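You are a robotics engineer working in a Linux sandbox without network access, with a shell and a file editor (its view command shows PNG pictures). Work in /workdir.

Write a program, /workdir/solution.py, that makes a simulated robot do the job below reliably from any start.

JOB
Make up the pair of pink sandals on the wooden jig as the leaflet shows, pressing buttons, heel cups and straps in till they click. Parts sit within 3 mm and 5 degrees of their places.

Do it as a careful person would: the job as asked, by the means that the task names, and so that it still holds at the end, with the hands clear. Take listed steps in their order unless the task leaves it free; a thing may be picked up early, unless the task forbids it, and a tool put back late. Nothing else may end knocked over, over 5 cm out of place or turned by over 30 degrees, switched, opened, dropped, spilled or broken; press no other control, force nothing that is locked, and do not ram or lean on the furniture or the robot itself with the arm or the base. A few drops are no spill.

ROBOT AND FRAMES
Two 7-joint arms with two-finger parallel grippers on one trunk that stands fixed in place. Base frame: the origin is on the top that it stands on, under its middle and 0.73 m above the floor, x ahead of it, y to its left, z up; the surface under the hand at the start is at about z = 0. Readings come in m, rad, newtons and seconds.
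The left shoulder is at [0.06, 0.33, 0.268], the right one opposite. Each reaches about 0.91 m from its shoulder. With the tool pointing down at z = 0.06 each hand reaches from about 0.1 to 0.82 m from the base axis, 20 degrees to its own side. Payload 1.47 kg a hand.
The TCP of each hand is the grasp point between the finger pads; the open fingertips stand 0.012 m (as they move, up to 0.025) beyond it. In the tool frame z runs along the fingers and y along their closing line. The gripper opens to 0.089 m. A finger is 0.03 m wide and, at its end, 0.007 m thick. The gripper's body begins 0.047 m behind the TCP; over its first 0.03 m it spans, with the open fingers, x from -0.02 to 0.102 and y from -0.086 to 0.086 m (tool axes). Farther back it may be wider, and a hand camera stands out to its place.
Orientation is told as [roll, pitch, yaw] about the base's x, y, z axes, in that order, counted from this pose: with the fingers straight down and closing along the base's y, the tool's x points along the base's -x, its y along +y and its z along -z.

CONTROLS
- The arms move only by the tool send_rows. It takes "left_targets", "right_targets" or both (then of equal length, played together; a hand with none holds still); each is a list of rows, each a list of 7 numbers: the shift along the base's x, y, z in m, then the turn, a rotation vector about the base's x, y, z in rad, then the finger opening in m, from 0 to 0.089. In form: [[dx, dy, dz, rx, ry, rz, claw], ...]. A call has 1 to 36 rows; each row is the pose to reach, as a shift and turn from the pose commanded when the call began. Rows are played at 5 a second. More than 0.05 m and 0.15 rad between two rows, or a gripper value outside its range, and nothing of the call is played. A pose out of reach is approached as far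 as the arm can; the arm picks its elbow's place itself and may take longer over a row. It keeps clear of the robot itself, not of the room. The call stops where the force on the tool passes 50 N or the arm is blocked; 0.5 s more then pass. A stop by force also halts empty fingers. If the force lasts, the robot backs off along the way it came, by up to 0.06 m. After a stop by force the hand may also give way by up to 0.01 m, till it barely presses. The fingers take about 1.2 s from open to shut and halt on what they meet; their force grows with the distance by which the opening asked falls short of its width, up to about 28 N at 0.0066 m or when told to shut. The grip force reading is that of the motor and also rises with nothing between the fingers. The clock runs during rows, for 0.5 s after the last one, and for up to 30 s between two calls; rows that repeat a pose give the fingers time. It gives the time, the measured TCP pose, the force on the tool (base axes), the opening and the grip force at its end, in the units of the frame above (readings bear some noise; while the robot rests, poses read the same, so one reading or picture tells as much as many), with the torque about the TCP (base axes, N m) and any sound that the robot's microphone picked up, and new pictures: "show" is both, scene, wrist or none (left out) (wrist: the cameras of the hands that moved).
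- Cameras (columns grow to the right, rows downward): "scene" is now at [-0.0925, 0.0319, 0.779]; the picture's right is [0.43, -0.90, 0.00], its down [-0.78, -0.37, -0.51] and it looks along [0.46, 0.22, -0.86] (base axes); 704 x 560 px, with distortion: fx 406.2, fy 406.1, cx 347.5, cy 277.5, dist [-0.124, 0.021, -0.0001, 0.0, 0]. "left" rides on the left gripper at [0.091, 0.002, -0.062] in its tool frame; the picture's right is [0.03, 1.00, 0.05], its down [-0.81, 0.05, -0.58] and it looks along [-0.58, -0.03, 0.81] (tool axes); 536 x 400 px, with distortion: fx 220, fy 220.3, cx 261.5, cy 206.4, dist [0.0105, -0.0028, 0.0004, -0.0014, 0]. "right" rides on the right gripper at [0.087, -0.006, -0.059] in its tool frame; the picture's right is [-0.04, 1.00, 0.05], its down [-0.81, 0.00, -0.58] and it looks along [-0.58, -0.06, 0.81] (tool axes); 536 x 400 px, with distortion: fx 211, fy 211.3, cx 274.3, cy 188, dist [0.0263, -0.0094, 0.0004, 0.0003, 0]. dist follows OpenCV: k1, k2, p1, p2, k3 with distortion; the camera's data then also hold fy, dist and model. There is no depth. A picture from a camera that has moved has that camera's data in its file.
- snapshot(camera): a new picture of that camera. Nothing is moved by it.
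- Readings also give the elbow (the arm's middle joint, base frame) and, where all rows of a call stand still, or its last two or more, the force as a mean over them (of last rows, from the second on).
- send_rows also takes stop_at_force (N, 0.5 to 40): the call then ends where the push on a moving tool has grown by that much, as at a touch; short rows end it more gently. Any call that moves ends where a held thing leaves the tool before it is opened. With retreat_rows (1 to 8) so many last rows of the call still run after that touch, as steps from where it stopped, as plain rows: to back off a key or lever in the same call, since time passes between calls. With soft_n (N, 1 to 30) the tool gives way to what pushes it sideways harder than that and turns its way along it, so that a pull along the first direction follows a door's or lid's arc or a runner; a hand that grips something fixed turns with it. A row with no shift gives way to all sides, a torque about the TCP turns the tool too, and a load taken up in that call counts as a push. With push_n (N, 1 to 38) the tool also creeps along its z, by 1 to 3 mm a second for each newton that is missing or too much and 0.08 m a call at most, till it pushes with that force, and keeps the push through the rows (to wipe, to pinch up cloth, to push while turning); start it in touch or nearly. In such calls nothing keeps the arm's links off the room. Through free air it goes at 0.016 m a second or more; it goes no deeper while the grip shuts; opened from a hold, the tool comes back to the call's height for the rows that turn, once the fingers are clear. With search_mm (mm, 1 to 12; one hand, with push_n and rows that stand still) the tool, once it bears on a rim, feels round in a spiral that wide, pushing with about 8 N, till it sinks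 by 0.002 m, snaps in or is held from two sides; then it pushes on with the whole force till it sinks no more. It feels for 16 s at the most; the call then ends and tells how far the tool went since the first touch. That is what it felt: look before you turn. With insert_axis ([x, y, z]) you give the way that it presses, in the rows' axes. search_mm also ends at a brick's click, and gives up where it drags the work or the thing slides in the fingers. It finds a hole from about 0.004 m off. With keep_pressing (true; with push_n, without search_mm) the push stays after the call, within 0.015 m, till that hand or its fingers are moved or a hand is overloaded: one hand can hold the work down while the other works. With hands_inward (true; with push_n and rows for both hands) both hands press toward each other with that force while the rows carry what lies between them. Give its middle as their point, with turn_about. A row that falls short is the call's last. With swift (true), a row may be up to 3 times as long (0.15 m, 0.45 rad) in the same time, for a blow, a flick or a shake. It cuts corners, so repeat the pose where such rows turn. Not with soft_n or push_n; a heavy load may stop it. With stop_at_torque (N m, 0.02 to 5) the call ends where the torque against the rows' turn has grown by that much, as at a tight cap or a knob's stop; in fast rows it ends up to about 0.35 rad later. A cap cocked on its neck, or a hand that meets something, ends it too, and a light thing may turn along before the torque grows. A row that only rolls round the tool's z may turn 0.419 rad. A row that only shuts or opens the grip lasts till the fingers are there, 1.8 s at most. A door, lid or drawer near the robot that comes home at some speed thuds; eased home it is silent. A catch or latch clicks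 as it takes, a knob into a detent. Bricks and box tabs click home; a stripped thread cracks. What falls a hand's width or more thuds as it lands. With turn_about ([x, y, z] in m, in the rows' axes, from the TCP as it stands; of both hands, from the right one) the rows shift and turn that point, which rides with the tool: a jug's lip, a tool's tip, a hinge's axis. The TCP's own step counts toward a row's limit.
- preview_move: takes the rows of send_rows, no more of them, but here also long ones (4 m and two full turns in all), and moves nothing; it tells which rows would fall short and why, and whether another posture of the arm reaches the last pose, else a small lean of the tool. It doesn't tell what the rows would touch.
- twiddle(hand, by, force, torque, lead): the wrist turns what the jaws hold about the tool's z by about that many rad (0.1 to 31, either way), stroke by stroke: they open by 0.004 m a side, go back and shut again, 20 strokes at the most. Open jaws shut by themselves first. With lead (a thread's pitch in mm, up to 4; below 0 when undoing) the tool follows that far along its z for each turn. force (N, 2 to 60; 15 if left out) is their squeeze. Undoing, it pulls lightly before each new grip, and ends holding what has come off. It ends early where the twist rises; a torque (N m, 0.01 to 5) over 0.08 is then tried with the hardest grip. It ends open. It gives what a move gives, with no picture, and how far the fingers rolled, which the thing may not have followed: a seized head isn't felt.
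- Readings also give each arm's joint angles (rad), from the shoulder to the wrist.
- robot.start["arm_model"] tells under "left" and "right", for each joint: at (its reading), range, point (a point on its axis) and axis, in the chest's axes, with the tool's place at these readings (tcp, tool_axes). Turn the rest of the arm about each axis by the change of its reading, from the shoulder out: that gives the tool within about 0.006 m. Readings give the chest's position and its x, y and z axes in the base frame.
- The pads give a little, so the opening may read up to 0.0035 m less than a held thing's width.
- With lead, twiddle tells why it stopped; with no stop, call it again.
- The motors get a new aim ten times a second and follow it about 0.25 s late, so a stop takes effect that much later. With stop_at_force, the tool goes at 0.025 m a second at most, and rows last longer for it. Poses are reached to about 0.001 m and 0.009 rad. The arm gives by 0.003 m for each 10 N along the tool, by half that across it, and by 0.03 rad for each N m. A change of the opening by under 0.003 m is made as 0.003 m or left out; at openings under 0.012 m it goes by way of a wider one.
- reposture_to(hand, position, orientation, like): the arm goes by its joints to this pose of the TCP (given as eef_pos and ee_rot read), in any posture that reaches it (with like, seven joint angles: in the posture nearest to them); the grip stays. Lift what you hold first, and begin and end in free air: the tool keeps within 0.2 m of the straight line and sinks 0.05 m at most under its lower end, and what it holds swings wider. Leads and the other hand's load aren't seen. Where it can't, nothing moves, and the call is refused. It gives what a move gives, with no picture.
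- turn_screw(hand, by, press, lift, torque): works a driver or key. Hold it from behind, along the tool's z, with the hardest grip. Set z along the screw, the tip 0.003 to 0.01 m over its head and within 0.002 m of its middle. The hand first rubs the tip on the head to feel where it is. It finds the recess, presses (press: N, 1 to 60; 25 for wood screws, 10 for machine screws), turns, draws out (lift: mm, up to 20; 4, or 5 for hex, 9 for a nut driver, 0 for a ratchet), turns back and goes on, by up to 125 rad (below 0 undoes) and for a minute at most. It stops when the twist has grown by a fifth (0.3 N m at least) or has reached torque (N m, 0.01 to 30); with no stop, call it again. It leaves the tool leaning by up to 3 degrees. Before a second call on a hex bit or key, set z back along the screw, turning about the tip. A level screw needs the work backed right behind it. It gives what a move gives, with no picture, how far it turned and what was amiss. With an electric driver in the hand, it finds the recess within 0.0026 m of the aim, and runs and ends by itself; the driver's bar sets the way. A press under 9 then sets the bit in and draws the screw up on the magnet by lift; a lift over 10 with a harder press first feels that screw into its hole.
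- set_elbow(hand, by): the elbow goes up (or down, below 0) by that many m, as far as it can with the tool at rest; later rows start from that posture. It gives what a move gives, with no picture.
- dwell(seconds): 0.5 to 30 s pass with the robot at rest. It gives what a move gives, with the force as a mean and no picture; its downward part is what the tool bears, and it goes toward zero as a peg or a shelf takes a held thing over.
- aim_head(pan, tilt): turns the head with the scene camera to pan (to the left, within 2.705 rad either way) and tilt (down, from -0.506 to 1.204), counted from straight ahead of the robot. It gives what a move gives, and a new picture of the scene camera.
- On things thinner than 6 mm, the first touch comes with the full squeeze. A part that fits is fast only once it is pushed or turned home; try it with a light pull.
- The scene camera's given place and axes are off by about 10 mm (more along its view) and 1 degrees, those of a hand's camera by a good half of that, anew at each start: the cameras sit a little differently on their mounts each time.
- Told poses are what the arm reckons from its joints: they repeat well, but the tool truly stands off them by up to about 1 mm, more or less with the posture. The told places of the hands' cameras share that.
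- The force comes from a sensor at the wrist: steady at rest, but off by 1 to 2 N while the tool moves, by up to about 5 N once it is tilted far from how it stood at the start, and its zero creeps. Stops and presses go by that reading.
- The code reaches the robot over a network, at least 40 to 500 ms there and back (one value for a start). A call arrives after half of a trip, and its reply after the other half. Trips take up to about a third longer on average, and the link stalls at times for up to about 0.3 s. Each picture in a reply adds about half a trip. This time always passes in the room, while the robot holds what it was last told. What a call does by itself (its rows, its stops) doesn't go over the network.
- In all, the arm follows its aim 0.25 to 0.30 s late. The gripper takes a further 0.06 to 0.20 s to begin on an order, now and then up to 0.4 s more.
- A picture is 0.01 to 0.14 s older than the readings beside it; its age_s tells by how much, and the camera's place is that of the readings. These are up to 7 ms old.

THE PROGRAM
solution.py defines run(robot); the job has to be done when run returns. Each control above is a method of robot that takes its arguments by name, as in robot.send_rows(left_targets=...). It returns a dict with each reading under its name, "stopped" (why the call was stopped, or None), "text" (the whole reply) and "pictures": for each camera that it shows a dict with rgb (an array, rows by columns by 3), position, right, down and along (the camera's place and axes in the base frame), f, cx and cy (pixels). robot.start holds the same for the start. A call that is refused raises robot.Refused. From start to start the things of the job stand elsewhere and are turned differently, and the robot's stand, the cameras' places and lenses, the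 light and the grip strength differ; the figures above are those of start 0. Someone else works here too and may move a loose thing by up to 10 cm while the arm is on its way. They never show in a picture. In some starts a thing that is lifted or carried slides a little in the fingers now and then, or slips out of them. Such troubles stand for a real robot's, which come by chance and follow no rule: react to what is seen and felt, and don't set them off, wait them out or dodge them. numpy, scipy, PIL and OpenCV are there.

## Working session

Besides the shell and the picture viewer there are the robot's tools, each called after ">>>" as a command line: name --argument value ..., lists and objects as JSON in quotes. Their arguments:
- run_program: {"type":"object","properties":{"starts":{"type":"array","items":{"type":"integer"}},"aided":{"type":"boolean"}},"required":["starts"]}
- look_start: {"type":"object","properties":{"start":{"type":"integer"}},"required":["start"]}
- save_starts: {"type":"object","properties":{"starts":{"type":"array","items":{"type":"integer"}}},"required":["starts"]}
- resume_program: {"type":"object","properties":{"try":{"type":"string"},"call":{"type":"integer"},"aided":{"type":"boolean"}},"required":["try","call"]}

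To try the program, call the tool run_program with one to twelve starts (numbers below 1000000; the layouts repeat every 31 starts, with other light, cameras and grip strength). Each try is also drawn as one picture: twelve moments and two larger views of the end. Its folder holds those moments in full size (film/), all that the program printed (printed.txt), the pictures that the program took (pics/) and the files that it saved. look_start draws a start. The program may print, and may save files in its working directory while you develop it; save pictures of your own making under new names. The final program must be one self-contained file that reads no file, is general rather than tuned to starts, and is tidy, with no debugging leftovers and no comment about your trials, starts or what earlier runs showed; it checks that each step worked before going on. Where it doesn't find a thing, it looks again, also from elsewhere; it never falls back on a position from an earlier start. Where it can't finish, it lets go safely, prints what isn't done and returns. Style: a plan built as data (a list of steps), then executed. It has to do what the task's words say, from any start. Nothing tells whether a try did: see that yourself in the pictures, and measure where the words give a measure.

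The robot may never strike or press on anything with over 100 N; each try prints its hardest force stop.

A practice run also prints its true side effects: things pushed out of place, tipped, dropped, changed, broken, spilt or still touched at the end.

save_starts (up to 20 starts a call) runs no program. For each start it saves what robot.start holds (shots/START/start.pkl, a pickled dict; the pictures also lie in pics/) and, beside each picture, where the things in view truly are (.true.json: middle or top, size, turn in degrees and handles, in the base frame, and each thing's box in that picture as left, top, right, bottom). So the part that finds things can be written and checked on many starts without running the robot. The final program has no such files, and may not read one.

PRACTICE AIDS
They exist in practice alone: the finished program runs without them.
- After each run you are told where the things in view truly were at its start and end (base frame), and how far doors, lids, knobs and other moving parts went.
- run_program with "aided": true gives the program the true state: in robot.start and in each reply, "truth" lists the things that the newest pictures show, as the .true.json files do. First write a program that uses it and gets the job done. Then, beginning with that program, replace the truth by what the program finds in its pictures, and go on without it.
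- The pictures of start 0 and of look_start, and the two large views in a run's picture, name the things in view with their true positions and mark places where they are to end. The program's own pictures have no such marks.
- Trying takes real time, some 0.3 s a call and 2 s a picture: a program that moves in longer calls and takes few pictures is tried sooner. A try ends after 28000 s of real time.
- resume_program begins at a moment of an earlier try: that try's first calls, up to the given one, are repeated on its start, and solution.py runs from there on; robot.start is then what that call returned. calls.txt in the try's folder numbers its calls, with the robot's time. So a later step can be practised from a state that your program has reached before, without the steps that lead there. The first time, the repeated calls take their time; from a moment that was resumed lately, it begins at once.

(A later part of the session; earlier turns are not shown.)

```bash
cd /workdir && cat src/70_work.py
```

```text
# ---------------------------------------------------------------- getting about and looking

# Places of a hand from which the whole bench is seen: bearing from the arm's stand (degrees), distance
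# from it (m), the hand's turn against that bearing and its lean (degrees).
LOOKOUTS = {"right": [(50, .38, 320, 15), (15, .32, 250, 30), (20, .34, 170, 25), (30, .38, 100, 30), (25, .3, 35, 15)],
            "left": [(45, .4, 325, 10), (15, .42, 320, 20), (-20, .42, 290, 5), (20, .42, 220, 30),
                     (45, .36, 160, 25), (35, .4, 100, 20), (30, .36, 40, 15)]}
CRUISING_HEIGHT = 0.32
SQUEEZES = {"outsole": 11 * MM, "footbed": 6 * MM}  # these soles are soft: a harder grip would narrow their holes
# First guesses of how far a part has slid between the fingers, in mm along the tool's x and z.
SLIDES = (0, 0), (6, 0), (-6, 0), (12, 0), (-12, 0), (0, 5), (0, -5), (0, -10)


def cheapest_path(costs, first, last):
    """The cheapest chain of neighbouring cells from one cell of an array to another."""
    cells = np.argwhere(np.ones_like(costs))
    a, b = KDTree(cells).query_pairs(1.8, output_type="ndarray").T
    steps = norm(cells[a] - cells[b], axis=1) * (costs.flat[a] + costs.flat[b])
    first, *path = (np.ravel_multi_index(cell, costs.shape) for cell in (first, last))
    before = sparse.csgraph.dijkstra(sparse.csr_matrix((steps, (a, b)), (costs.size,) * 2), False, first, True)[1]
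    while path[-1] != first:
        path.append(before[path[-1]])
    return tuple(cells[path[::-1]].T)


class Hold:
    """A part in the fingers; grip is the tool's pose in the part's frame."""

    def __init__(self, arm, part, width):
        self.arm, self.part, self.width = arm, part, width
        self.origin, self.losses, self.soft = part.pose, arm.losses, part.kind in SQUEEZES and width > 0.01
        self.grip = self.anchor = inv(part.pose) @ arm.pose

    @property
    def kept(self):
        """Whether the fingers, as far as they can feel, still hold the part."""
        filled = self.soft or max(self.width - 5 * MM, 1.2 * MM) < self.arm.opening < self.width + 3 * MM
        return filled and self.arm.squeeze > 0.6 and self.arm.losses == self.losses

    def measure(self, view):
        """Finds in the hand's picture how the part sits in the fingers, where it may have slid."""
        def fit(grip, x, z, slack):
            guess = view.tool @ frame((x * MM, 0, z * MM)) @ inv(grip)
            return Fit([view], part.shape, guess, scale, (*slack, 0.02 * (part.kind != "button"), 0),
                       screens=[apply(view.tool, view.hand.points)[view.hand.faces]], axes=view.tool[:3, :3])

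        part = self.part
        if not self.kept:
            raise Setback(f"the {part.kind} has left the fingers")
        free, view.free = view.free, view.filled  # the part shows in front of the fingers, too
        scale = part.scale * (1 - self.soft * (1 - self.arm.opening / self.width) * self.anchor[:3, 1] ** 2)
        steady = fit(self.anchor, 0, 0, (.0007, .001, .0004, .01, .015))
        slid = max((fit(self.grip, *slide, (.003, .001, .002, .02, .08)) for slide in SLIDES), key=lambda f: f.score)
        skins = np.array([apply(pose, part.shape.skin * scale) for pose in (steady.pose, slid.pose)])
        pixels, way = (np.median(norm(after - before, axis=1)) for before, after in (view.project(skins), skins / MM))
        note("held", part.kind, steady.score, slid.score, gap(inv(view.tool) @ steady.pose, inv(self.anchor)) * 1000)
        across = pixels > 1.5 + 0.4 * way  # one picture can't tell a slide along its line of sight
        if across and slid.score > max(steady.score + 0.12, FAINT):
            note("! slid", part.kind, steady.score, slid.score, gap(inv(view.tool) @ slid.pose, inv(self.anchor)) * 1000)
            self.anchor, steady = inv(slid.pose) @ view.tool, slid
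        self.grip, part.pose = inv(steady.pose) @ view.tool, steady.pose
        view.free = free * ~cover(view, [part])

    def overhang(self, relief, pose):
        """How far over this pose the part has to stay for the hand to keep off what lies under it."""
        fingers, body = (apply(pose @ self.grip, points) for points in hand_points(self.width))
        return max(relief.sunk(fingers, SNUG), relief.sunk(body, SNUG) + 4 * MM)


class Scout:
    """Takes the hands safely about the bench, and finds things on it."""

    def __init__(self, robot):
        self.robot, self.arms = robot, [Arm(robot, name) for name in ("left", "right")]
        self.bench = self.hold = self.busy = None
        self.surveys = 0

    def route(self, arm, curve):
        """Legs along a curve of poses, drawn in and lifted as the things on the bench demand; or None."""
        if self.bench is None:
            curve[:, 2, 3] = curve[:, 2, 3].clip(CRUISING_HEIGHT - 0.01)
            return [curve]
        part, points = None, np.vstack(hand_points(max(arm.opening - 2 * PLAY, 0)))
        if self.hold:
            part = self.hold.part
            points = np.vstack([points, apply(inv(self.hold.grip), part.shape.skin[::5] * part.scale)])
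        pulls, lifts = np.arange(-6, 16) * 0.016, np.arange(20) * 0.016
        poses = np.tile(curve[:, None, None], (1, len(pulls), len(lifts), 1, 1))
        inward = unit((arm.shoulder - poses[..., :3, 3] + 0.1 * poses[..., :3, 2]) * (1, 1, 0))
        poses[..., :3, 3] += inward * pulls[:, None, None] + Z * lifts[:, None]
        swept = points @ poses[:, :, 0, :3, :3].swapaxes(2, 3) + poses[:, :, :1, :3, 3]
        relief = Relief(self.bench, part)
        snug, near, wide = (relief.sunk(swept, margin)[..., None] - lifts for margin in MARGINS)
        first, last = (0, 6, 0), (len(curve) - 1, 6, 0)
        struck = snug > np.clip(max(snug[first], snug[last]), 0, 0.03) + 2 * MM
        costs = np.interp(wide, (-0.035, -0.012, 0.02), (1, 4, 12)) + np.interp(near, (-0.008, 0, 0.1), (0, 100, 900))
        costs += np.interp(arm.intrusion(swept), (-0.05, -0.008, 0.01), (0, 3, 200))[..., None]
        costs += (4 * arm.strain(poses)).clip(0, 300) + 5000 * struck
        if self.hold:
            costs += 15 * self.bench.hazards[*np.moveaxis(self.bench.grid.cells(poses[..., :3, 3]), -1, 0)]
        path = cheapest_path(costs, first, last)
        if struck[path][np.argmin(struck[path]):].any():
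            return None
        return np.split(poses[path], np.flatnonzero(wide[path][:-1] > -0.015) + 1)

    def follow(self, arm, goal, joints):
        """Takes a route to the goal that the arm can follow; tells whether there was one."""
        for _ in range(8 * (joints is not None)):
            arm.raise_elbow()
            routes = (self.route(arm, curve) for curve in arm.curves(goal, joints))
            routes = (legs for legs in routes if legs and arm.keeps_posture(legs, joints))
            if not (legs := next((legs for legs in routes if arm.can_follow(*legs)), None)):
                break
            note("route", np.vstack(legs)[:, 2, 3].max(), self.hold and self.hold.part.kind, arm.sag(arm.joints))
            if arm.cruise(legs, 0.03 if self.hold else 0.045):
                return flipped(joints) or not flipped(arm.joints)
        return False

    def travel(self, arm, goal):
        """Brings a hand to the goal; where that takes another posture, the arm changes it high over the bench."""
        joints = arm.posture(goal)
        if joints is None:
            raise Setback(f"a pose is beyond the {arm.name} arm's reach")
        if not self.follow(arm, goal, joints):
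            here, there = (arm.aloft(pose, CRUISING_HEIGHT + 0.02) for pose in (arm.pose, goal))
            ups = [here] + [at_height(arm.pose, CRUISING_HEIGHT + extra) for extra in (0.02, -0.04, -0.1)]
            posture = arm.solve(there, joints)
            if posture is None or not any(self.follow(arm, up, arm.solve(up, arm.joints)) for up in ups):
                raise Setback(f"the {arm.name} arm finds no way up")
            arm.swing(there, posture)
            if not self.follow(arm, goal, joints):
                raise Setback(f"the {arm.name} arm finds no way down")

    def park(self, arm):
        """Takes a hand up and aside, but no farther from the jig than the other hand needs."""
        side = np.sign(arm.shoulder[1])
        aside = 0.75 - side * (arm.shoulder - self.bench.jig.middle)[1] if self.bench else 0
        roll = (bearing(-arm.pose[:3, 0]) - bearing(arm.pose[:3, 3] - arm.shoulder)) / DEG % 360
        heading = side * np.interp(aside, (0, 0.26), (0, 45))
        self.travel(arm, arm.lookout(heading, 0.36, np.clip(roll, 50, 310), 0, CRUISING_HEIGHT))

    def go(self, arm, goal, claw=None):
        """Brings a hand to the goal, with the other out of the way; fingers close before the way and open after it."""
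        if self.busy is not arm:
            self.park(self.arms[arm is self.arms[0]])
            self.busy = arm
        if claw is not None and claw < arm.claw:
            arm.move(claw=claw)
        self.travel(arm, goal)
        if claw is not None and claw > arm.claw:
            arm.move(claw=claw)

    def look_at(self, place, distance, count):
        """Pictures of a place from different sides."""
        relief, hand, options, views = Relief(self.bench), np.vstack(hand_points(WIDE_OPEN)), [], []
        for arm, yaw, lean in itertools.product(self.arms, np.arange(0, 360, 30) * DEG, np.array([35, 15, -10]) * DEG):
            tool = arm.facing(place, distance, yaw, lean)
            eye = apply(tool, arm.mount[:3, 3])
            clear = relief.sunk(apply(tool, hand), WIDE) < -0.02 and arm.intrusion(apply(tool, hand)) < -0.04
            if clear and arm.strain(tool) < 0.55 and relief.sunk(np.linspace(eye, place, 30)[:20], NEAR) < 0:
                options.append((arm, tool, unit(eye - place)))
        while options and len(views) < count:
            efforts = [arm.strain(tool) + 0.3 * norm(gap(tool, arm.pose)) + 0.7 * (arm is not self.busy) + tool[2, 2]
                       for arm, tool, _ in options]
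            arm, tool, side = options.pop(np.argmin(efforts))
            try:
                self.go(arm, tool)
            except Setback:
                continue
            arm.move(claw=WIDE_OPEN)
            views.append(arm.look())
            options = [option for option in options if option[2] @ side < np.cos(30 * DEG)]
        return views

    def survey(self):
        """Looks over the whole bench, calibrates the cameras and takes stock."""
        views, aside = [], (0, 12, -12)[self.surveys % 3]
        self.surveys += 1
        for arm in self.arms[::-1]:
            for heading, *rest in LOOKOUTS[arm.name]:
                self.go(arm, arm.lookout(heading + aside, *rest, CRUISING_HEIGHT))
                arm.move(claw=WIDE_OPEN)
                views.append(arm.look())
        self.take_in(views)
        places = [part.middle for part in self.bench.parts if part.kind in UPPERS or part.score < 0.65]
        places = np.array(places + [self.bench.jig.middle])
        while len(places):
            near = norm(places - places[places[:, 1].argmax()], axis=1) < 0.16
            views += self.look_at(places[near].mean(0), 0.23, 2)
            places = places[~near]
        self.take_in(views)

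    def take_in(self, views):
        spots = calibrate(self.arms, views)
        fitted = [part for part in self.bench.parts if part.seat] if self.bench else []
        bench = Bench(self.bench.jig if fitted else find_jig(views, *WORK_AREA, spots), fitted)
        bench.take_stock(views, *(np.clip(bench.jig.middle[:2] + reach, *WORK_AREA) for reach in (-0.7, 0.7)))
        bench.chart(views, self.arms)
        self.bench = bench
        note("stock", bench.table, bench.scale * 175, bench.missing, [(p.kind, round(p.score, 2)) for p in bench.parts if p.score < .6])

    def seek(self, part):
        """Looks for a part that isn't where it was thought to be, first around that place."""
        if part in self.bench.parts:
            self.bench.parts.remove(part)
        place, views = np.r_[part.middle[:2], self.bench.table + 0.015], []
        for distance, reach in ((0.22, 0.2), (0.34, 0.4)):
            views += self.look_at(place, distance, 3)
            if len(views) > 1:
                self.bench.take_stock(views, place[:2] - reach, place[:2] + reach)
            if (part.kind, part.side) not in self.bench.missing:
                return


# ---------------------------------------------------------------- the work

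Seat = namedtuple("Seat", "kind sandal base place")  # the place is in mm, in the frame of the base

# How high over its seat, in mm, each kind of part first meets it.
LEADS = {"outsole": PIN_HEIGHT, "midsole": 28, "footbed": 15.3, "button": 6.5, **dict.fromkeys(UPPERS, TAB_DEPTH)}
# The offsets, in mm, at which a part is offered to its seat till it goes in.
FEELERS = (0, 0), (-1, 0), (1, 0), (0, -1), (0, 1), (-2.2, 0), (2.2, 0)
# How each snapping part is pressed: the fingers' opening and the spot between their tips, in mm.
PRESSES = {"button": (8.5, (0, 0, 9.6)), "heel cup": (34, (13, 0, 31.8)),
           **{kind: (7, (0, 0, strap["top"])) for kind, strap in STRAPS.items()}}


class Maker(Scout):
    """Fits the parts."""

    def __init__(self, robot):
        super().__init__(robot)
        self.mishaps, self.strays, self.offers, self.silences = [], set(), Counter(), Counter()

    def astray(self, part, news):
        """A setback after which the part has to be looked for."""
        self.strays.add(part)
        return Setback(f"the {part.kind} {news}")

    def base(self, seat):
        return next(part for part in self.bench.parts + [self.bench.jig]
                    if part.kind == seat.base and part.side in (0, seat.sandal))

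    def pose_of(self, seat):
        return self.base(seat).pose @ frame(np.multiply(seat.place, (1, seat.sandal, 1)) * MM * self.bench.scale)

    def misfit(self, part, seat):
        """How far a part's farthest point is off the seat; sideways, where the jig leaves play, it counts half."""
        points = part.shape.solid * part.scale
        return min(norm((apply(pose, points) - apply(self.pose_of(seat), points)) * (.5, .5, 1), axis=1).max()
                   for pose in twins(part, part.pose, 15))

    def choose(self, seat):
        """A loose part for the seat: one that lies on the jig, or else the one farthest toward its side."""
        for last in (False, True):
            loose = [part for part in self.bench.parts
                     if part.kind == seat.kind and part.side in (0, seat.sandal) and not part.seat]
            if loose:
                return max(loose, key=lambda part: (self.bench.on_jig(part), part.middle[1] * seat.sandal))
            if not last:
                self.survey()
        raise Setback(f"no loose {seat.kind} is to be seen")

    def place(self, seat):
        """Brings a part onto its seat."""
        part = self.choose(seat)
        for _ in range(5):
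            if self.misfit(part, seat) < 3 * MM:
                part.seat = seat
< truncated lines 270-285 >
...     self.insert(seat, inv(self.pose_of(seat)) @ transfer.target)
                return
            self.set_down(transfer.target)
        raise Setback(f"the {part.kind} didn't come to lie as needed")

    def verify(self, arm, part, least, slack=1):
        """Checks in a new picture that the part is about where it is thought to be, and measures it."""
        if not self.bench.confirm([arm.look()], part, least, slack):
            raise self.astray(part, "wasn't where it was expected")

    def hover(self, arm, tool, width, part):
        """Checks the part from over a pose, with the fingers as far out of the picture as there is room for."""
        relief, goal = Relief(self.bench), raised(tool, HOVER)
        for claw in np.linspace(width + 0.03 if width > 0.021 else WIDE_OPEN, width + 2 * PLAY, 5).clip(0, WIDE_OPEN):
            hand = apply(goal, np.vstack(hand_points(claw)))
            if relief.sunk(hand, NEAR) < 0 and arm.intrusion(hand) < -0.025:
                break
        self.go(arm, goal, claw)
        self.verify(arm, part, LIKELY)

    def slide(self, part, stroke):
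        """Pushes the part gently over the bench with the closed fingers."""
        arm, first, last, _ = stroke
        self.mishaps.append((arm, first))
        self.hover(arm, first, 0, part)
        arm.move(claw=0)
        arm.move(first, last, pace=0.005, stop_at_force=5)
        note("! stroke", first[:3, 3], last[:3, 3], arm.pose[:3, 3], first[2, 2], arm.force)
        part.pose = nudged(part.pose, gap(arm.pose, first) * (.5, .5, 0, 0, 0, 0))
        arm.move(nudged(arm.pose, 0.1 * gap(first, arm.pose)), raised(arm.pose, HOVER), pace=0.01)

    def pick(self, part, transfer):
        arm, part.pose = transfer.arm, transfer.pose
        self.hover(arm, part.pose @ transfer.grip, transfer.width, part)
        arm.move(claw=transfer.width + 2 * PLAY)
        if not arm.can_follow(tool := part.pose @ transfer.grip):
            raise Setback(f"the {arm.name} arm can't get down to the {part.kind}")
        arm.move(raised(tool, HOVER), withdrawn(tool, 0.02), pace=0.02)
        arm.move(tool, pace=0.005, stop_at_force=6)
        note("down", gap(arm.pose, tool) * 1000, arm.force)
        if norm(gap(arm.pose, tool)[:3]) > 3 * MM:
            raise self.astray(part, "or something beside it stopped the fingers")
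        arm.move(claw=transfer.width - SQUEEZES.get(part.kind, 8 * MM))
        arm.move()
        note("grip", transfer.width * 1000, arm.opening * 1000, arm.force)
        self.hold = Hold(arm, part, transfer.width)
        if not self.hold.kept:
            raise Setback(f"the fingers didn't close on the {part.kind}")
        self.carry(raised(arm.pose, 0.012), pace=0.006)
        self.carry(raised(tool, 0.035))
        self.hold.measure(arm.look())

    def carry(self, *legs, pace=0.015):
        if not self.hold.arm.move(*legs, pace=pace):
            raise Setback(self.hold.arm.stopped)

    def release(self):
        """Opens the fingers, lifts them off and notes where the part was left."""
        hold, arm, self.hold = self.hold, self.hold.arm, None
        hold.part.pose = arm.pose @ inv(hold.grip)
        arm.move(arm.pose)
        arm.move(claw=hold.width + 2 * PLAY)
        arm.move(clear := withdrawn(arm.pose, 0.023), raised(clear, 0.027), pace=0.012, rest=1)

    def set_down(self, pose):
        """Puts the held part down on the bare top in this pose."""
        hold, arm = self.hold, self.hold.arm
        self.go(arm, raised(pose @ hold.grip, 0.035))
        hold.measure(arm.look())
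        tool, lowest = pose @ hold.grip, max(hold.overhang(Relief(self.bench, hold.part), pose), -2 * MM)
        self.carry(raised(tool, lowest + 0.009))
        arm.move(raised(tool, lowest), pace=0.0015, stop_at_force=3)
        note("set", lowest * 1000, gap(arm.pose, tool) * 1000, arm.force)
        self.release()
        hold.part.pose = pose
        self.verify(arm, hold.part, LIKELY)

    def over(self, seat, twist, height, aside=(0, 0)):
        """The tool's pose that holds the part over the seat; twist is the part's pose against the seat's own."""
        return raised(self.pose_of(seat) @ frame(np.r_[aside, 0] * MM) @ twist @ self.hold.grip, height)

    def sight(self, seat, twist):
        """Measures the seat past the held part; a sole hides it, so it is looked at from both sides."""
        hold, arm, base, views = self.hold, self.hold.arm, self.base(seat), []
        asides = [self.over(seat, twist, 0.06, (0, 80 * side * seat.sandal)) for side in SIDES]
        for tool in asides if seat.kind in SOLES else [self.over(seat, twist, 0.033)]:
            if arm.posture(tool) is not None:
                self.go(arm, tool)
                views.append(arm.look())
                hold.measure(views[-1])
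        bare = base.seat and not any(part.seat and self.base(part.seat) is base for part in self.bench.parts)
        if not self.bench.confirm(views, base, FAINT, 0.4) and bare:
            raise self.astray(base, "isn't to be seen on its seat")

    def offer(self, seat, twist, aside):
        """Lowers the held part toward the seat, a little aside of it; tells whether it went in."""
        hold, arm, part = self.hold, self.hold.arm, self.hold.part
        lead, sole = LEADS[part.kind] * MM * part.scale, part.kind in SOLES
        start = self.over(seat, twist, lead + 0.004)
        self.carry(at_height(start, max(arm.pose[2, 3], start[2, 3])), start)
        hold.measure(view := arm.look())
        if not sole:
            self.bench.confirm([view], self.base(seat), LIKELY, 0.2)
        lowest = max(-MM if sole else 1.5 * MM, hold.overhang(Relief(self.bench, part), self.pose_of(seat) @ twist))
        if lowest > lead - 3.5 * MM:
            raise Setback(f"the {part.kind} has slid too deep between the fingers")
        arm.settle(nudged(self.over(seat, twist, lead + 0.0025, aside), arm.yielding(-Z)))
        feet, height = np.array([(x * MM * sole, 0, 0) for x, _ in DOWELS]), lead
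        for _ in range(3):
            way = self.over(seat, twist, lowest)[2, 3] - arm.pose[2, 3]
            through = arm.move(arm.shifted(Z * way), pace=0.002, stop_at_force=4 if hold.soft else 7)
            if sole:
                hold.measure(arm.look())
            before, height = height, apply(inv(self.pose_of(seat)) @ arm.pose @ inv(hold.grip), feet)[:, 2].max()
            note("push", part.kind, lowest * 1000, height * 1000, gap(arm.pose, self.over(seat, twist, 0))[:3] * 1000, arm.force)
            if through or not lowest + 2.2 * MM < height < before - MM:
                break
        return height < max(lowest + 2.2 * MM, lead - 6 * MM) or not hold.kept

    def insert(self, seat, twist):
        """Sets the held part on the seat, and checks it there."""
        arm, part, clicks = self.hold.arm, self.hold.part, self.hold.arm.clicks
        self.sight(seat, twist)
        for number in range(len(FEELERS)):
            self.offers[seat] += number > 0
            aside = FEELERS[self.offers[seat] % len(FEELERS) if number else 0]
            if self.offer(seat, twist, aside) or arm.clicks > clicks:
                break
            note("! miss", part.kind, aside)
        else:
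            raise Setback(f"the {part.kind} didn't go onto its seat")
        self.release()
        part.home = arm.clicks > clicks
        if part.kind in SOLES:
            part.pose = nudged(part.pose, gap(self.pose_of(seat), part.pose) * (0, 0, 0, 1, 1, 0))
        self.verify(arm, part, FAINT, 3)
        note("seated", self.misfit(part, seat) * 1000, gap(part.pose, self.pose_of(seat) @ twist) * 1000)
        if self.misfit(part, seat) > (3 if part.kind in SOLES else 4.5) * MM:
            raise self.astray(part, "doesn't sit on its seat")
        part.seat = seat

    def touching(self, part, spot, opening, closing=Y):
        """An arm and a pose of its tool, as upright as it can reach, with the fingertips at a spot of the part."""
        yaws = bearing(closing) + np.array([-0.5, 0.5]) * np.pi
        tools = [pose @ frame(spot, rot(Z * yaw) @ rot(Y * lean * DEG) @ DOWN) @ frame(-Z * fingertip(opening))
                 for pose in twins(part, self.pose_of(part.seat)) for yaw in yaws for lean in range(-12, 13, 4)]
        options = list(itertools.product(self.arms, tools))
        efforts = [norm(gap(tool, arm.pose)) + arm.strain(tool) + 2000 * tool[2, 2] for arm, tool in options]
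        for arm, tool in (options[number] for number in np.argsort(efforts)):
            if all(arm.posture(raised(tool, height)) is not None for height in (0.015, -0.005)):
                return arm, tool
        raise Setback(f"no hand gets onto the {part.kind}")

    def press(self, seat):
        """Presses the part on the seat with the fingertips, harder and harder, till it clicks."""
        part = self.bench.on(seat)
        opening, spot = (np.multiply(size, MM * part.scale) for size in PRESSES[seat.kind])
        arm, touch = self.touching(part, spot, opening)
        self.go(arm, raised(touch, 0.015), opening)
        arm.move(rest=2)
        arm.settle(raised(touch, 0.005))
        zero, clicks = arm.force[2], arm.clicks
        arm.dab(arm.shifted(Z * (touch[2, 3] + MM - arm.pose[2, 3]), 34))
        note("dab", arm.clicks - clicks)
        for force in (32, 38, 43):
            if arm.clicks == clicks:
                way = min(touch[2, 3] + MM - arm.pose[2, 3], 0) * (arm.force[2] - zero < 5)
                arm.move(arm.shifted(Z * way, max(force + zero - arm.force[2], 0)), pace=0.007)
                note("press", gap(arm.pose, touch)[:3] * 1000, arm.force - Z * zero)
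        self.silences[seat] += arm.clicks == clicks and arm.pose[2, 3] < touch[2, 3] + MM
        part.home = arm.clicks > clicks or self.silences[seat] > 2
        if not arm.move(raised(touch, 0.002), raised(touch, 0.02)):
            arm.move(raised(touch, 0.02))
        if not part.home:
            raise self.astray(part, "didn't click")
        part.pose = min(twins(part, self.pose_of(seat)), key=lambda pose: norm(pose - part.pose))

    def arrange(self, parts, pose):
        """Notes that the outsole, which is the first of the parts, has this pose, with the others on their seats."""
        for part in parts:
            part.pose = self.pose_of(part.seat) if part is not parts[0] else pose

    def locate(self, parts):
        """Finds in new pictures where the fitted parts of a sandal lie, taken as one thing."""
        def best(guesses):
            return max((Fit(views, shape, guess, scale, (.005, .005, .004, .08, .05, .08, 0), screens=screens)
                        for guess in guesses), key=lambda fit: fit.score)

        scale, last, nest = self.bench.scale, parts[0].pose, self.pose_of(parts[0].seat)
        self.arrange(parts, last)
        shape = joined([(part.shape, (inv(last) @ part.pose)[:3, 3] / MM / scale) for part in parts])
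        others = [part for part in self.bench.parts if part not in parts and self.bench.on_jig(part)]
        views, screens = self.look_at(parts[0].middle, 0.22, 3), [part.triangles for part in others]
        fit = best([last, nest])
        note("! steady", fit.score, fit.count, gap(fit.pose, nest) * 1000)
        if fit.score < 0.9:
            shifts = itertools.product((-15, -5, 5, 15), (-12, 0, 12), (-0.2, 0, 0.2))
            moved = best([nest @ frame(np.multiply((x, y, 5), MM), rot(Z * yaw)) for x, y, yaw in shifts])
            note("! moved", moved.score, moved.count, gap(moved.pose, nest) * 1000)
            fit = moved if moved.score > fit.score + 0.05 else fit
        note("", dump=(views, shape, screens, nest, scale, others))
        if fit.score < LIKELY:
            raise Setback("a sandal can't be made out on the jig")
        self.arrange(parts, fit.pose)

    def shift(self, outsole, goal):
        """Takes a sandal by the waist of its midsole, lifts it over the pins and sets it down in this pose."""
        pinch, size = PINCHES["midsole", outsole.side][0], MM * outsole.scale
        arm, tool = self.touching(outsole, np.r_[pinch.middle[:2], 11] * size, pinch.width * size, pinch.closing)
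        tool, wide = outsole.pose @ inv(self.pose_of(outsole.seat)) @ tool, pinch.width * size + 3 * PLAY
        self.go(arm, withdrawn(tool, 0.085), wide)
        arm.move(tool, pace=0.005, stop_at_force=6)
        note("down", gap(arm.pose, tool) * 1000, arm.force)
        if norm(gap(arm.pose, tool)[:3]) < 5 * MM:
            tool = goal @ inv(outsole.pose) @ arm.pose
            arm.move(claw=pinch.width * size - 8 * MM)
            over = raised(tool, PIN_HEIGHT * size + 2 * MM)
            arm.move(at_height(arm.pose, over[2, 3]), over, pace=0.004, stop_at_force=10)
            note("over", arm.opening * 1000, gap(arm.pose, over) * 1000, arm.force)
            arm.move(tool, pace=0.002, stop_at_force=7)
            note("set", gap(arm.pose, tool) * 1000, arm.force)
            arm.move(claw=wide)
        arm.move(withdrawn(arm.pose, 0.085), pace=0.012)

    def straighten(self, seat):
        """Checks that the seat's sandal still lies between the jig's pins, and sets it back there if it doesn't."""
        parts = [part for part in self.bench.parts if part.seat and part.seat.sandal == seat.sandal]
        parts.sort(key=lambda part: list(LEADS).index(part.kind))
        for _ in range(3 * (len(parts) > 1)):
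            outsole, nest = parts[0], self.pose_of(parts[0].seat)
            self.locate(parts)
            outsole.home = self.misfit(outsole, outsole.seat) < 5 * MM
            note("! located", self.misfit(outsole, outsole.seat) * 1000, part=outsole, pose=outsole.pose)
            if outsole.home:
                self.arrange(parts, nudged(outsole.pose, gap(nest, outsole.pose) * (0, 0, 1, 1, 1, 0)))
                return
            self.strays |= {part for part in self.bench.parts if not part.seat and self.bench.on_jig(part)}
            self.shift(outsole, nest)
            self.arrange(parts, nest)
            self.seek_strays()

    def put_back(self):
        """Lifts a part that is still held clear of its seat and returns it, to be looked at afresh."""
        if self.hold and self.hold.kept:
            self.strays.add(self.hold.part)
            self.mishaps.append((self.busy, self.hold.origin @ self.hold.grip))
            self.busy.move(raised(self.busy.pose, 0.035), pace=0.01)
            self.set_down(self.hold.origin)

    def let_go(self):
        """Frees the working hand, with anything that it still holds lowered till it touches."""
        arm = self.busy
        if self.hold:
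            if self.hold.kept:
                arm.move(at_height(arm.pose, self.bench.table + 0.03), pace=0.004, stop_at_force=3)
            self.strays.add(self.hold.part)
            self.release()
        elif arm and arm.pose[2, 3] < 0.07:
            arm.move(raised(arm.pose, 0.05), pace=0.015)

    def seek_strays(self):
        while self.strays:
            self.seek(self.strays.pop())
```

```bash
cd /workdir && cat src/00_head.py src/10_mesh.py src/30_fit.py; cat dev/model.py dev/peek.py dev/again.py build.py
```

```text
"""Makes up the pair of pink sandals on the wooden jig.

The hand cameras are calibrated from a survey of the bench. Every part is then found by fitting its
shape to the pictures, measured again in the fingers, set on its seat, checked there and, if it
snaps, pressed till it clicks. A part that can't go straight to its seat, because it lies on its
side or beyond the reach of a hand, is first put down on a free spot and taken anew.
"""
import functools
import itertools
from collections import Counter, namedtuple

import cv2
import numpy as np
from scipy import fft, ndimage, sparse
from scipy.spatial import KDTree
from scipy.spatial.transform import Rotation

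MM, DEG = 0.001, np.pi / 180
X, Y, Z = np.eye(3)
norm = np.linalg.norm


# ---------------------------------------------------------------- poses (4 x 4 matrices)

def rot(vector):
    return cv2.Rodrigues(np.array(vector, float))[0]


def rotvec(matrix):
    return Rotation.from_matrix(matrix[:3, :3]).as_rotvec()


def frame(place=(0, 0, 0), axes=np.eye(3)):
    pose = np.eye(4)
    pose[:3, :3], pose[:3, 3] = axes, place
    return pose


def inv(pose):
    return frame(-pose[:3, :3].T @ pose[:3, 3], pose[:3, :3].T)


def apply(pose, points):
    return np.asarray(points) @ pose[:3, :3].T + pose[:3, 3]


def nudged(pose, step):
    """The pose shifted by step[:3] and turned about its origin by step[3:], in base axes."""
    return frame(pose[:3, 3] + step[:3], rot(step[3:6]) @ pose[:3, :3])


def gap(goal, pose):
    """The step that nudges pose into goal."""
    return np.r_[goal[:3, 3] - pose[:3, 3], rotvec(goal[:3, :3] @ pose[:3, :3].T)]


def raised(pose, height):
    return frame(pose[:3, 3] + Z * height, pose[:3, :3])


def withdrawn(tool, height):
    """The tool's pose raised within the plane of its pads, so that the fingers slip off what is between them."""
    way = Z - tool[2, 1] * tool[:3, 1]
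    return frame(tool[:3, 3] + way * height / max(way[2], 0.14), tool[:3, :3])


def at_height(pose, height):
    return raised(pose, height - pose[2, 3])


def unit(vectors):
    return vectors / np.maximum(norm(vectors, axis=-1, keepdims=True), 1e-12)


def levelling(up):
    """The shortest turn that makes this direction vertical."""
    axis = np.cross(up, Z)
    return rot((unit(axis) if norm(axis) > 1e-6 else Y) * np.arctan2(norm(axis), up[2]))


def bearing(vector):
    return np.arctan2(vector[1], vector[0])


def wrapped(angle):
    return (angle + np.pi) % (2 * np.pi) - np.pi


# ---------------------------------------------------------------- shapes

# For each material, the mix of red, green and blue in which it stands out from what lies around it.
CHANNELS = {"pink": (.6, -1, .4), "teal": (-.8, .6, .2), "cork": (.8, 0, -.8), "cream": (.5, .3, -.3),
            "black": (-.7, -.7, -.6), "white": (0, .4, .3), "gold": (.3, .4, -.7), "hole": (-.3, -.3, 0),
            "dowel": (-.3, 0, 1), "wood": (.8, 0, -.8), "line": (-.6, -.6, 0), "unseen": (0, 0, 0)}
MATERIALS = list(CHANNELS)
MIXES = np.array(list(CHANNELS.values()), np.float32)


class Shape:
    """A rigid thing, given in mm: lofts through convex sections, and level marks.

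    A loft is of one material, or has one for each side of its sections. A mark runs anticlockwise,
    seen from the side that it faces.
    """

    def __init__(self, lofts, marks=()):
        self.makings, points, faces, stuff = (lofts, marks), [], [], []
        for material, sections in lofts:
            sections = np.array(sections, float)
            count, corners = sections.shape[:2]
            index = np.arange(count * corners).reshape(count, corners)
            beside = np.roll(index, -1, 1)
            loft = [np.stack([index[:-1], beside[:-1], beside[1:]], -1).reshape(-1, 3),
                    np.stack([index[:-1], beside[1:], index[1:]], -1).reshape(-1, 3),
                    [index[0, [0, k + 1, k]] for k in range(1, corners - 1)],
                    [index[-1, [0, k, k + 1]] for k in range(1, corners - 1)]]
            loft, flat = np.vstack(loft), sections.reshape(-1, 3)
            if np.linalg.det(flat[loft]).sum() < 0:
                loft = loft[:, ::-1]
            faces += list(loft + len(points))
            coat = np.resize([MATERIALS.index(name) for name in material.split()], corners)
            stuff += list(coat) * (2 * count - 2) + [coat[0]] * (2 * corners - 4)
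            points += list(flat)
        self.solid = np.array(points) * MM
        sides = {}
        for number, face in enumerate(faces):
            for k in range(3):
                sides[face[k - 1], face[k]] = number
        edges = [(a, b, face, sides[b, a], stuff[face]) for (a, b), face in sides.items() if a < b]
        for material, loop in marks:
            index = len(points) + np.arange(len(loop))
            upward = int(np.cross(loop, np.roll(loop, -1, 0))[:, 2].sum() > 0)
            edges += [(a, b, -1, upward, MATERIALS.index(material)) for a, b in zip(index, np.roll(index, -1))]
            points += list(loop)
        self.points, self.faces, self.stuff = np.array(points) * MM, np.array(faces), np.array(stuff)
        self.edges = np.array(edges)
        a, b, c = self.points[self.faces].transpose(1, 0, 2)
        normals = unit(np.cross(b - a, c - a))
        self.creases = (normals[self.edges[:, 2]] * normals[self.edges[:, 3]]).sum(1) < 0.4
        self.middle = (self.solid.min(0) + self.solid.max(0)) / 2
        self.radius = norm(self.solid - self.middle, axis=1).max()
        areas = np.cumsum(norm(np.cross(b - a, c - a), axis=1))
        drawn = np.searchsorted(areas, np.linspace(0, areas[-1], 1000)[1:-1])
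        shares = np.random.default_rng(0).dirichlet((1, 1, 1), len(drawn))
        self.skin = np.einsum("nk,nkj->nj", shares, self.points[self.faces[drawn]])
        self.skin_stuff, self.skin_normals = self.stuff[drawn], normals[drawn]


def joined(pieces):
    """One shape made of several, each given with its place in mm."""
    return Shape(*([(material, np.add(points, place)) for shape, place in pieces
                    for material, points in shape.makings[k]] for k in (0, 1)))


def oblong(x, y, z, length, width):
    return [(x + i * length / 2, y + j * width / 2, z) for i, j in ((1, 1), (-1, 1), (-1, -1), (1, -1))]


def circle(x, y, z, radius, corners=16):
    return [(x + radius * np.cos(a), y + radius * np.sin(a), z)
            for a in np.arange(corners) * 2 * np.pi / corners + np.pi / 2]


# ---------------------------------------------------------------- fitting shapes to pictures

SPANS = 7, 4, 2.5, 1.5  # how many pixels around an edge are searched, round by round


def first_hits(rays, triangles):
    """For rays from the origin: at what multiple each first meets a triangle, and which one."""
    a, b, c = triangles.transpose(1, 0, 2)
    walls = np.cross(a, b), np.cross(b, c), np.cross(c, a)
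    volume = (walls[0] * c).sum(1)
    facing = np.flatnonzero(volume < 0)
    if not len(facing):
        return np.full(len(rays), np.inf), np.zeros(len(rays), int)
    u, v, w = (rays @ wall[facing].T for wall in walls)
    reach = np.where((u <= 0) & (v <= 0) & (w <= 0), volume[facing] / np.minimum(u + v + w, -1e-20), np.inf)
    return reach.min(1), facing[reach.argmin(1)]


class Contour:
    """Points along those edges of a shape that a view shows, about three pixels apart."""

    def __init__(self, view, shape, pose, scale, screens):
        self.view = view
        seen = apply(pose, shape.points * scale) - view.eye
        triangles = seen[shape.faces]
        front = np.linalg.det(triangles) < 0
        a, b, left, right, stuff = shape.edges.T
        mark = left < 0
        rim = front[left] != front[right]
        seam = (shape.stuff[left] != shape.stuff[right]) & ~rim
        flip = np.where(rim, front[right], shape.stuff[right] > shape.stuff[left])
        stuff = np.where(flip, shape.stuff[right], stuff)
        drawn = np.where(mark, (seen[a] @ pose[:3, 2] < 0) == right, rim | ((shape.creases | seam) & front[left]))
        depth = seen @ view.pose[:3, 2]
        drawn &= (np.minimum(depth[a], depth[b]) > 0.02) & (stuff != MATERIALS.index("unseen"))
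        a, b = np.where(flip, b, a)[drawn], np.where(flip, a, b)[drawn]
        pixels = view.project(seen + view.eye)
        along = pixels[b] - pixels[a]
        ends = np.r_[0, np.cumsum(np.minimum(norm(along, axis=1), 400))]
        stations = np.arange(1, ends[-1], max(3, ends[-1] / 450))
        edge = np.searchsorted(ends, stations) - 1
        share = ((stations - ends[edge]) / (ends[edge + 1] - ends[edge]))[:, None]
        points = shape.points[a[edge]] * (1 - share) + shape.points[b[edge]] * share
        outward = unit(along[edge]) @ [[0, 1], [-1, 0]]
        stuff, mark, rim = stuff[drawn][edge], (mark | seam)[drawn][edge], rim[drawn][edge]
        rays = apply(pose, points * scale) - view.eye
        pixels = view.project(rays + view.eye)
        keep = view.shows(pixels)
        keep[keep] = first_hits(rays[keep], triangles)[0] > 0.994
        beyond = view.rays(pixels + 1.5 * outward) * (rays @ view.pose[:3, 2])[:, None]
        for screen in screens:
            for probe in (beyond, 2 * rays - beyond):
                keep[keep] = first_hits(probe[keep], screen - view.eye)[0] > 0.97
        reach, face = first_hits(beyond[keep], triangles)
        self.points, self.outward, self.stuff = points[keep], outward[keep], stuff[keep]
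        self.signed = mark[keep] | (rim[keep] & (np.isinf(reach) | (shape.stuff[face] != self.stuff)))
        self.pixels = pixels[keep]

    def search(self, span):
        """Looks across the contour for the picture's edges: sets their offsets and their clarity."""
        steps = np.arange(-span - 2, span + 2.1, 0.5)
        spots = self.pixels[:, None] + steps[:, None] * self.outward[:, None]
        aside = (self.outward @ [[0, 1], [-1, 0]])[:, None]
        colours = sum(cv2.remap(self.view.rgb, (spots + k * aside).astype(np.float32), None, cv2.INTER_LINEAR,
                                borderMode=cv2.BORDER_REPLICATE) for k in (-1, 0, 1)) / 3
        mix = np.where(self.signed[:, None], MIXES[self.stuff], (.4, .3, .2))
        level = (colours * mix[:, None]).sum(2)
        fall = level[:, 1:-5] + level[:, 2:-4] - level[:, 4:-2] - level[:, 5:-1]
        ridge = 2 * level[:, 3:-3] - 2 * np.maximum(level[:, :-6], level[:, 6:])
        line = (self.stuff == MATERIALS.index("line"))[:, None]
        rise = -fall * np.where(self.signed, 0.4 * (self.stuff == MATERIALS.index("black")), 1)[:, None]
        strength = np.where(line, ridge, np.maximum(fall, rise))  # a shadow may be darker than what is black
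        crest = np.where(line, 2 * level[:, 3:-3] - level[:, :-6] - level[:, 6:], strength)
        light = colours.mean((1, 2))[:, None] + 25
        clarity = np.tanh(np.maximum(strength[:, 1:-1] - 3, 0) / (0.2 * light))
        before, peak, after = crest[:, :-2], crest[:, 1:-1], crest[:, 2:]
        clarity *= (peak >= before) & (peak > after)
        steps = steps[4:-4]
        best = np.arange(len(level)), (clarity / (1 + (steps / span) ** 2)).argmax(1)
        bend = np.minimum(before[best] - 2 * peak[best] + after[best], -1e-6)
        self.offsets = steps[best[1]] + np.clip(0.25 * (before[best] - after[best]) / bend, -.25, .25)
        self.clarity = clarity[best]

    def misses(self, pose, scale):
        pixels = self.view.project(apply(pose, self.points * scale))
        return ((pixels - self.pixels) * self.outward).sum(1) - self.offsets


def contours(views, shape, pose, scale, span, screens=()):
    found = [Contour(view, shape, pose, scale, screens) for view in views]
    found = [contour for contour in found if len(contour.points) > 5]
    for contour in found:
        contour.search(span)
    return found


class Fit:
    """The pose in which a shape's edges best meet those in the views.

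    slack: how far the guess may be off, as shifts and turns along the given axes, then in scale.
    score: the share of the shape's visible edges that the pictures bear out.
    """

    def __init__(self, views, shape, guess, scale, slack, spans=SPANS, screens=(), axes=np.eye(3)):
        def posed(state):
            step = state * slack
            return nudged(guess, np.r_[axes @ step[:3], axes @ step[3:6]]), scale * (1 + step[6])

        def misses(state):
            return np.concatenate([contour.misses(*posed(state)) for contour in found])

        slack, state = np.array(slack, float), np.zeros(7)
        self.pose, self.scale, self.score, self.count = guess, scale, 0.0, 0
        for span in spans:
            found = contours(views, shape, *posed(state), span, screens)
            if not found:
                return
            clarity = np.concatenate([contour.clarity for contour in found])
            trust = np.concatenate([np.where(contour.signed, 1, 0.4) for contour in found])
            miss = misses(state)
            slope = np.stack([(misses(state + 0.01 * e) - miss) / 0.01 for e in np.eye(7)], 1)
            step = np.zeros(7)
            for spread in span * np.array([1, .6, .4, .3, .25, .25]):
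                weight = clarity * trust / (1 + ((miss + slope @ step) / spread) ** 2)
                step = -np.linalg.solve(slope.T * weight @ slope + np.eye(7), slope.T @ (weight * miss) + state)
            state = state + step
        met = np.minimum(clarity * 3, 1) * np.exp(-(misses(state) / 0.8) ** 2)
        self.pose, self.scale = posed(state)
        self.score, self.count = (met * trust).sum() / trust.sum(), len(met)


MODEL=b'gASVyAwAAAAAAAB9lCiMCWFybV9tb2RlbJR9lCiMBGxlZnSUfZQojAJhdJRdlChHv/dww0waisZHv9Elb/wRXfZHv7L9deIEbHZHQABldTo+wC9Hv5RgqmTC+DhHP/W9Zid8RcxHP/nBacI7eVNljAVyYW5nZZRdlChdlChHwAhvRJEpiJBHQAhvRJEpiJBlXZQoR8AAMlb/wRXfR0AAedXko4MnZV2UKEfACG9EkSmIkEdACG9EkSmIkGVdlChHv6rO7g88s+VHQAlFvAGjbi9lXZQoR8AIb0SRKYiQR0AIb0SRKYiQZV2UKEe/+odp7CzkZUdACNqASWZ7X2VdlChHwAhvRJEpiJBHQAhvRJEpiJBlZYwFcG9pbnSUXZQoXZQoRz+uuFHrhR64Rz/VHrhR64UfRwAAAAAAAAAAZV2UKEc/rrhR64UeuEc/1R64UeuFH0cAAAAAAAAAAGVdlChHP6qFh5Pdl/ZHP9Avg3tKIzpHP9IWHk92X9llXZQoRz+rSiM5wOvuRz/TbItDlYEGRz/S+De0ojOcZV2UKEc/sLeANG3F1kc/5PDYRNATqUc/0zgdfb9IgGVdlChHP7C3gDRtxdZHP+Tw2ETQE6lHP9M4HX2/SIBlXZQoRz+xdY4hllK9Rz/nX2/SH/LlRz/KBbwBo24vZWWMBGF4aXOUXZQoXZQoRwAAAAAAAAAARwAAAAAAAAAAR7/wAAAAAAAAZV2UKEe/79If8uSOikc/uwiaAnUlRkcAAAAAAAAAAGVdlChHP5ysCDEm6XlHP9DYRNATqSpHv+7bi6xxDLNlXZQoR7/v+XJHRTjvRz+hj8UEgW8AR7+UEgW8AaNuZV2UKEe/o01qFh5Pdke/70OVgQYk3Uc/yuFHrhR64WVdlChHv+/6Q/5ckdFHP6O2RaHKwINHvxo24uscQy1lXZQoR78aNuLrHEMtR786NuLrHEMtRz/wAAAAAAAAZWWMBnNsaWRlc5RdlCiJiYmJiYmJZYwDdGNwlF2UKEc/sXWOIZZSvUc/52BBiTdLx0c/q2RaHKwIMWWMCXRvb2xfYXhlc5RdlChdlChHv/AAAAAAAABHvzo24uscQy1Hvxo24uscQy1lXZQoR786NuLrHEMtRz/wAAAAAAAARz86NuLrHEMtZV2UKEc/Gjbi6xxDLUc/Ojbi6xxDLUe/8AAAAAAAAGVldYwFcmlnaHSUfZQoaAVdlChHP+mp0fYBeX1HP655Z8rqdH5HP6eXzDn/1g9HP/x2IO6NEPVHv2hUipvP1L9HP/TaEi+tbLVHwAJZhKDkELZlaAddlChdlChHwAhvRJEpiJBHQAhvRJEpiJBlXZQoR8AAMlb/wRXfR0AAedXko4MnZV2UKEfACG9EkSmIkEdACG9EkSmIkGVdlChHv6rO7g88s+VHQAlFvAGjbi9lXZQoR8AIb0SRKYiQR0AIb0SRKYiQZV2UKEe/+odp7CzkZUdACNqASWZ7X2VdlChHwAhvRJEpiJBHQAhvRJEpiJBlZWgQXZQoXZQoRz+uuFHrhR64R7/VHrhR64UfRwAAAAAAAAAAZV2UKEc/rrhR64UeuEe/1R64UeuFH0cAAAAAAAAAAGVdlChHP7J1JUYKpkxHv9RR64UeuFJHP9K4UeuFHrhlXZQoRz+7Vz6rNnoQR7/Rzgdfb9IgRz/ShYeT3Zf2ZV2UKEc/1a7mMfigkEe/jrhR64UeuEc/0YKpkwvg32VdlChHP9Wu5jH4oJBHv464UeuFHrhHP9GCqZML4N9lXZQoRz/Y5WBBiTdMRz+lgQYk3S8bRz/GmtQsPJ7tZWVoGV2UKF2UKEcAAAAAAAAAAEcAAAAAAAAAAEc/8AAAAAAAAGVdlChHv+cAaNuLrHFHP+Y/5ckdFORHAAAAAAAAAABlXZQoRz+lMmF8G9pRRz+l6eGwiaAnRz/v8UEgW8AaZV2UKEe/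6AAAAAAAAEc/5SowVTJhfEc/Zh5Pdl/YrmVdlChHP+RllK9PDYRHP+cpXp4bCJpHv9Dr7fpD/l1lXZQoR7/oBBiTdLxqRz/lJhfBvaUSR78aNuLrHEMtZV2UKEc/Gjbi6xxDLUcAAAAAAAAAAEe/8AAAAAAAAGVlaCJdlCiJiYmJiYmJZWgkXZQoRz/Y5WBBiTdMRz+lgQYk3S8bRz+bcXWOIZZTZWgmXZQoXZQoR7/wAAAAAAAAR79Nfb9If8uSR78aNuLrHEMtZV2UKEe/TX2/SH/Lkkc/8AAAAAAAAEcAAAAAAAAAAGVdlChHPxo24uscQy1HAAAAAAAAAABHv/AAAAAAAABlZXV1jAhwaWN0dXJlc5R9lCiMBXNjZW5llH2UKIwIcG9zaXRpb26UjBZudW1weS5fY29yZS5tdWx0aWFycmF5lIwMX3JlY29uc3RydWN0lJOUjAVudW1weZSMB25kYXJyYXmUk5RLAIWUQwFilIeUUpQoSwFLA4WUaFSMBWR0eXBllJOUjAJmOJSJiIeUUpQoSwOMATyUTk5OSv////9K/////0sAdJRiiUMY9pfdk4eFur8y5q4l5IOuPyJseHqlLOk/lHSUYowFcmlnaHSUaFNoVksAhZRoWIeUUpQoSwFLA4WUaGCJQxg3GsBbIEHnP7Pqc7UV++W/AAAAAAAAAACUdJRijARkb3dulGhTaFZLAIWUaFiHlFKUKEsBSwOFlGhgiUMYDwu1pnnH4b9z1xLyQc/ivzeJQWDl0OK/lHSUYowFYWxvbmeUaFNoVksAhZRoWIeUUpQoSwFLA4WUaGCJQxh9rrZif9nZP9QrZRniWNs/NIC3QILi6b+UdJRijAFmlEdAdWTMzMzMzYwCY3iUR0B1qzMzMzMzjAJjeZRHQHF0zMzMzM2MAmZ5lEdAdW5mZmZmZowEZGlzdJRoU2hWSwCFlGhYh5RSlChLAUsFhZRoYIlDKECk374OnLO/3nGKjuTybz+U9gZfmExVv2EyVTAqqVM/AAAAAAAAAACUdJRijAVtb2RlbJSMBnJhZGlhbJSMBWFnZV9zlEc/pwo9cKPXCnVoK32UKIwIcG9zaXRpb26UaFNoVksAhZRoWIeUUpQoSwFLA4WUaGCJQxgQejarPlfTPw3gLZCg+KE/c9cS8kHP1j+UdJRijAVyaWdodJRoU2hWSwCFlGhYh5RSlChLAUsDhZRoYIlDGDm0yHa+n6q/klz+Q/rt7z+u2F92Tx6mv5R0lGKMBGRvd26UaFNoVksAhZRoWIeUUpQoSwFLA4WUaGCJQxjxY8xdS8jrP7Hh6ZWyDLE/KA8LtaZ53z+UdJRijAVhbG9uZ5RoU2hWSwCFlGhYh5RSlChLAUsDhZRoYIlDGC/dJAaBld8/gLdAguLHiL9PQBNhw9Prv5R0lGJoekdAaAmZmZmZmowCY3iUR0Bw0AAAAAAAjAJjeZRHQGgZmZmZmZqMAmZ5lEdAaBAAAAAAAIwEZGlzdJRoU2hWSwCFlGhYh5RSlChLAUsFhZRoYIlDKLgehetRuH6/zojS3uALgz8VjErqBDRhPy1DHOviNjq/AAAAAAAAAACUdJRijAVtb2RlbJSMBnJhZGlhbJSMBWFnZV9zlEc/pwo9cKPXCnVoA32UKIwIcG9zaXRpb26UaFNoVksAhZRoWIeUUpQoSwFLA4WUaGCJQxhN845TdCSXv0ATYcPTK+c/BaOSOgFN2D+UdJRijAVyaWdodJRoU2hWSwCFlGhYh5RSlChLAUsDhZRoYIlDGIiFWtO843Q/WvW52or97z9GJXUCmgibv5R0lGKMBGRvd26UaFNoVksAhZRoWIeUUpQoSwFLA4WUaGCJQxjVCWgibHjsP7gehetRuH4/nu+nxks33T+UdJRijAVhbG9uZ5RoU2hWSwCFlGhYh5RSlChLAUsDhZRoYIlDGJ7vp8ZLN90/s3vysFBrmr9MpgpGJXXsv5R0lGJoekdAbBAAAAAAAIwCY3iUR0Bw/MzMzMzNjAJjeZRHQGizMzMzMzOMAmZ5lEdAbBmZmZmZmowEZGlzdJRoU2hWSwCFlGhYh5RSlChLAUsFhZRoYIlDKBUdyeU/pJ+/w9MrZRnimD/8qfHSTWJAvy1DHOviNho/AAAAAAAAAACUdJRijAVtb2RlbJSMBnJhZGlhbJSMBWFnZV9zlEc/nrhR64UeuHV1jA5jaGVzdCBwb3NpdGlvbpRdlChHPxo24uscQy1HAAAAAAAAAABHP9EojOcDr7hljApjaGVzdCBheGVzlF2UKF2UKEc/8AAAAAAAAEcAAAAAAAAAAEcAAAAAAAAAAGVdlChHAAAAAAAAAABHP/AAAAAAAABHAAAAAAAAAABlXZQoRwAAAAAAAAAARwAAAAAA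AAAARz/wAAAAAAAAZWV1Lg=='
def run(robot):
    s = robot.start
    h = "right"
    print(h, s[h + "_eef_pos"], s[h + "_ee_rot"], s[h + "_ft_force"], s[h + "_width"], s[h + "_joint angles"], s[h + "_elbow"])
    print(s["stopped"], s["text"][:300])
    robot.aim_head(pan=0.0, tilt=0.7)
import pickle,os,sys,time,numpy as np
from rp import load
np.set_printoptions(suppress=True,precision=2,linewidth=200)
class Done(BaseException): pass
class Fake:
    class Refused(Exception): pass
    def __init__(s,run,upto=1e9): s.R=load(run);s.start=s.R[0][2];s.i=0;s.n=0;s.upto=upto;s.truth=None
    def __getattr__(s,name):
        def call(**kw):
            s.i+=1
            if s.i>=len(s.R) or s.n>=s.upto: raise Done
            nm,_,r=s.R[s.i]
            if nm!=name: print('DIVERGED at',s.n,nm,name);raise Done
            if isinstance(r,str): raise s.Refused(r)
            s.n+=1
            if r.get('pictures'): s.truth=r.get('truth')
            return r
        return call
def again(run,hook=None,upto=1e9,src=None):
    """replays; returns (globals, maker, fake)"""
    s=open(src or f'runs/{run}/solution.py').read().split('\n\nimport pickle, time, traceback')[0]
    g=sys.modules['__main__'].__dict__;keep=g.get('note');exec(s,g);g['note']=keep or (lambda *a,**k:None);F=Fake(run,upto);M=[]
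    init=g['Maker'].__init__
    def i2(self,r): init(self,r);M.append(self)
    g['Maker'].__init__=i2
    if hook: hook(F)
    try: g['run'](F)
    except Done: pass
    return M[0],F
import glob,sys
# build.py [-n MAXPREFIX] [dev files...]
a=sys.argv[1:]; top='99'
if a[:1]==['-n']: top=a[1]; a=a[2:]
s=''.join(open(f).read() for f in sorted(glob.glob('src/*.py')) if f[4:6]<=top).rstrip('\n')+'\n'
if not a:
    import ast
    drop={k for n in ast.walk(ast.parse(s)) if isinstance(n,ast.Expr) and isinstance(n.value,ast.Call) and getattr(n.value.func,'id','')=='note' for k in range(n.lineno,n.end_lineno+1)}
    s=''.join(l for k,l in enumerate(s.splitlines(True),1) if k not in drop)
for f in a: s+='\n\n'+open(f).read()
open('solution.py','w').write(s); compile(s,'solution.py','exec'); print(s.count('\n'),'lines')
import dis,builtins,types
def walk(c):
    yield c
    for k in c.co_consts:
        if isinstance(k,types.CodeType): yield from walk(k)
code=compile(s,'solution.py','exec'); g={'__name__':'x'}; exec(code,g)
miss={i.argval for c in walk(code) for i in dis.get_instructions(c) if i.opname=='LOAD_GLOBAL' and i.argval not in g and not hasattr(builtins,i.argval)}
print('UNDEFINED',miss) if miss else print('names ok', 'run' in g)
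```

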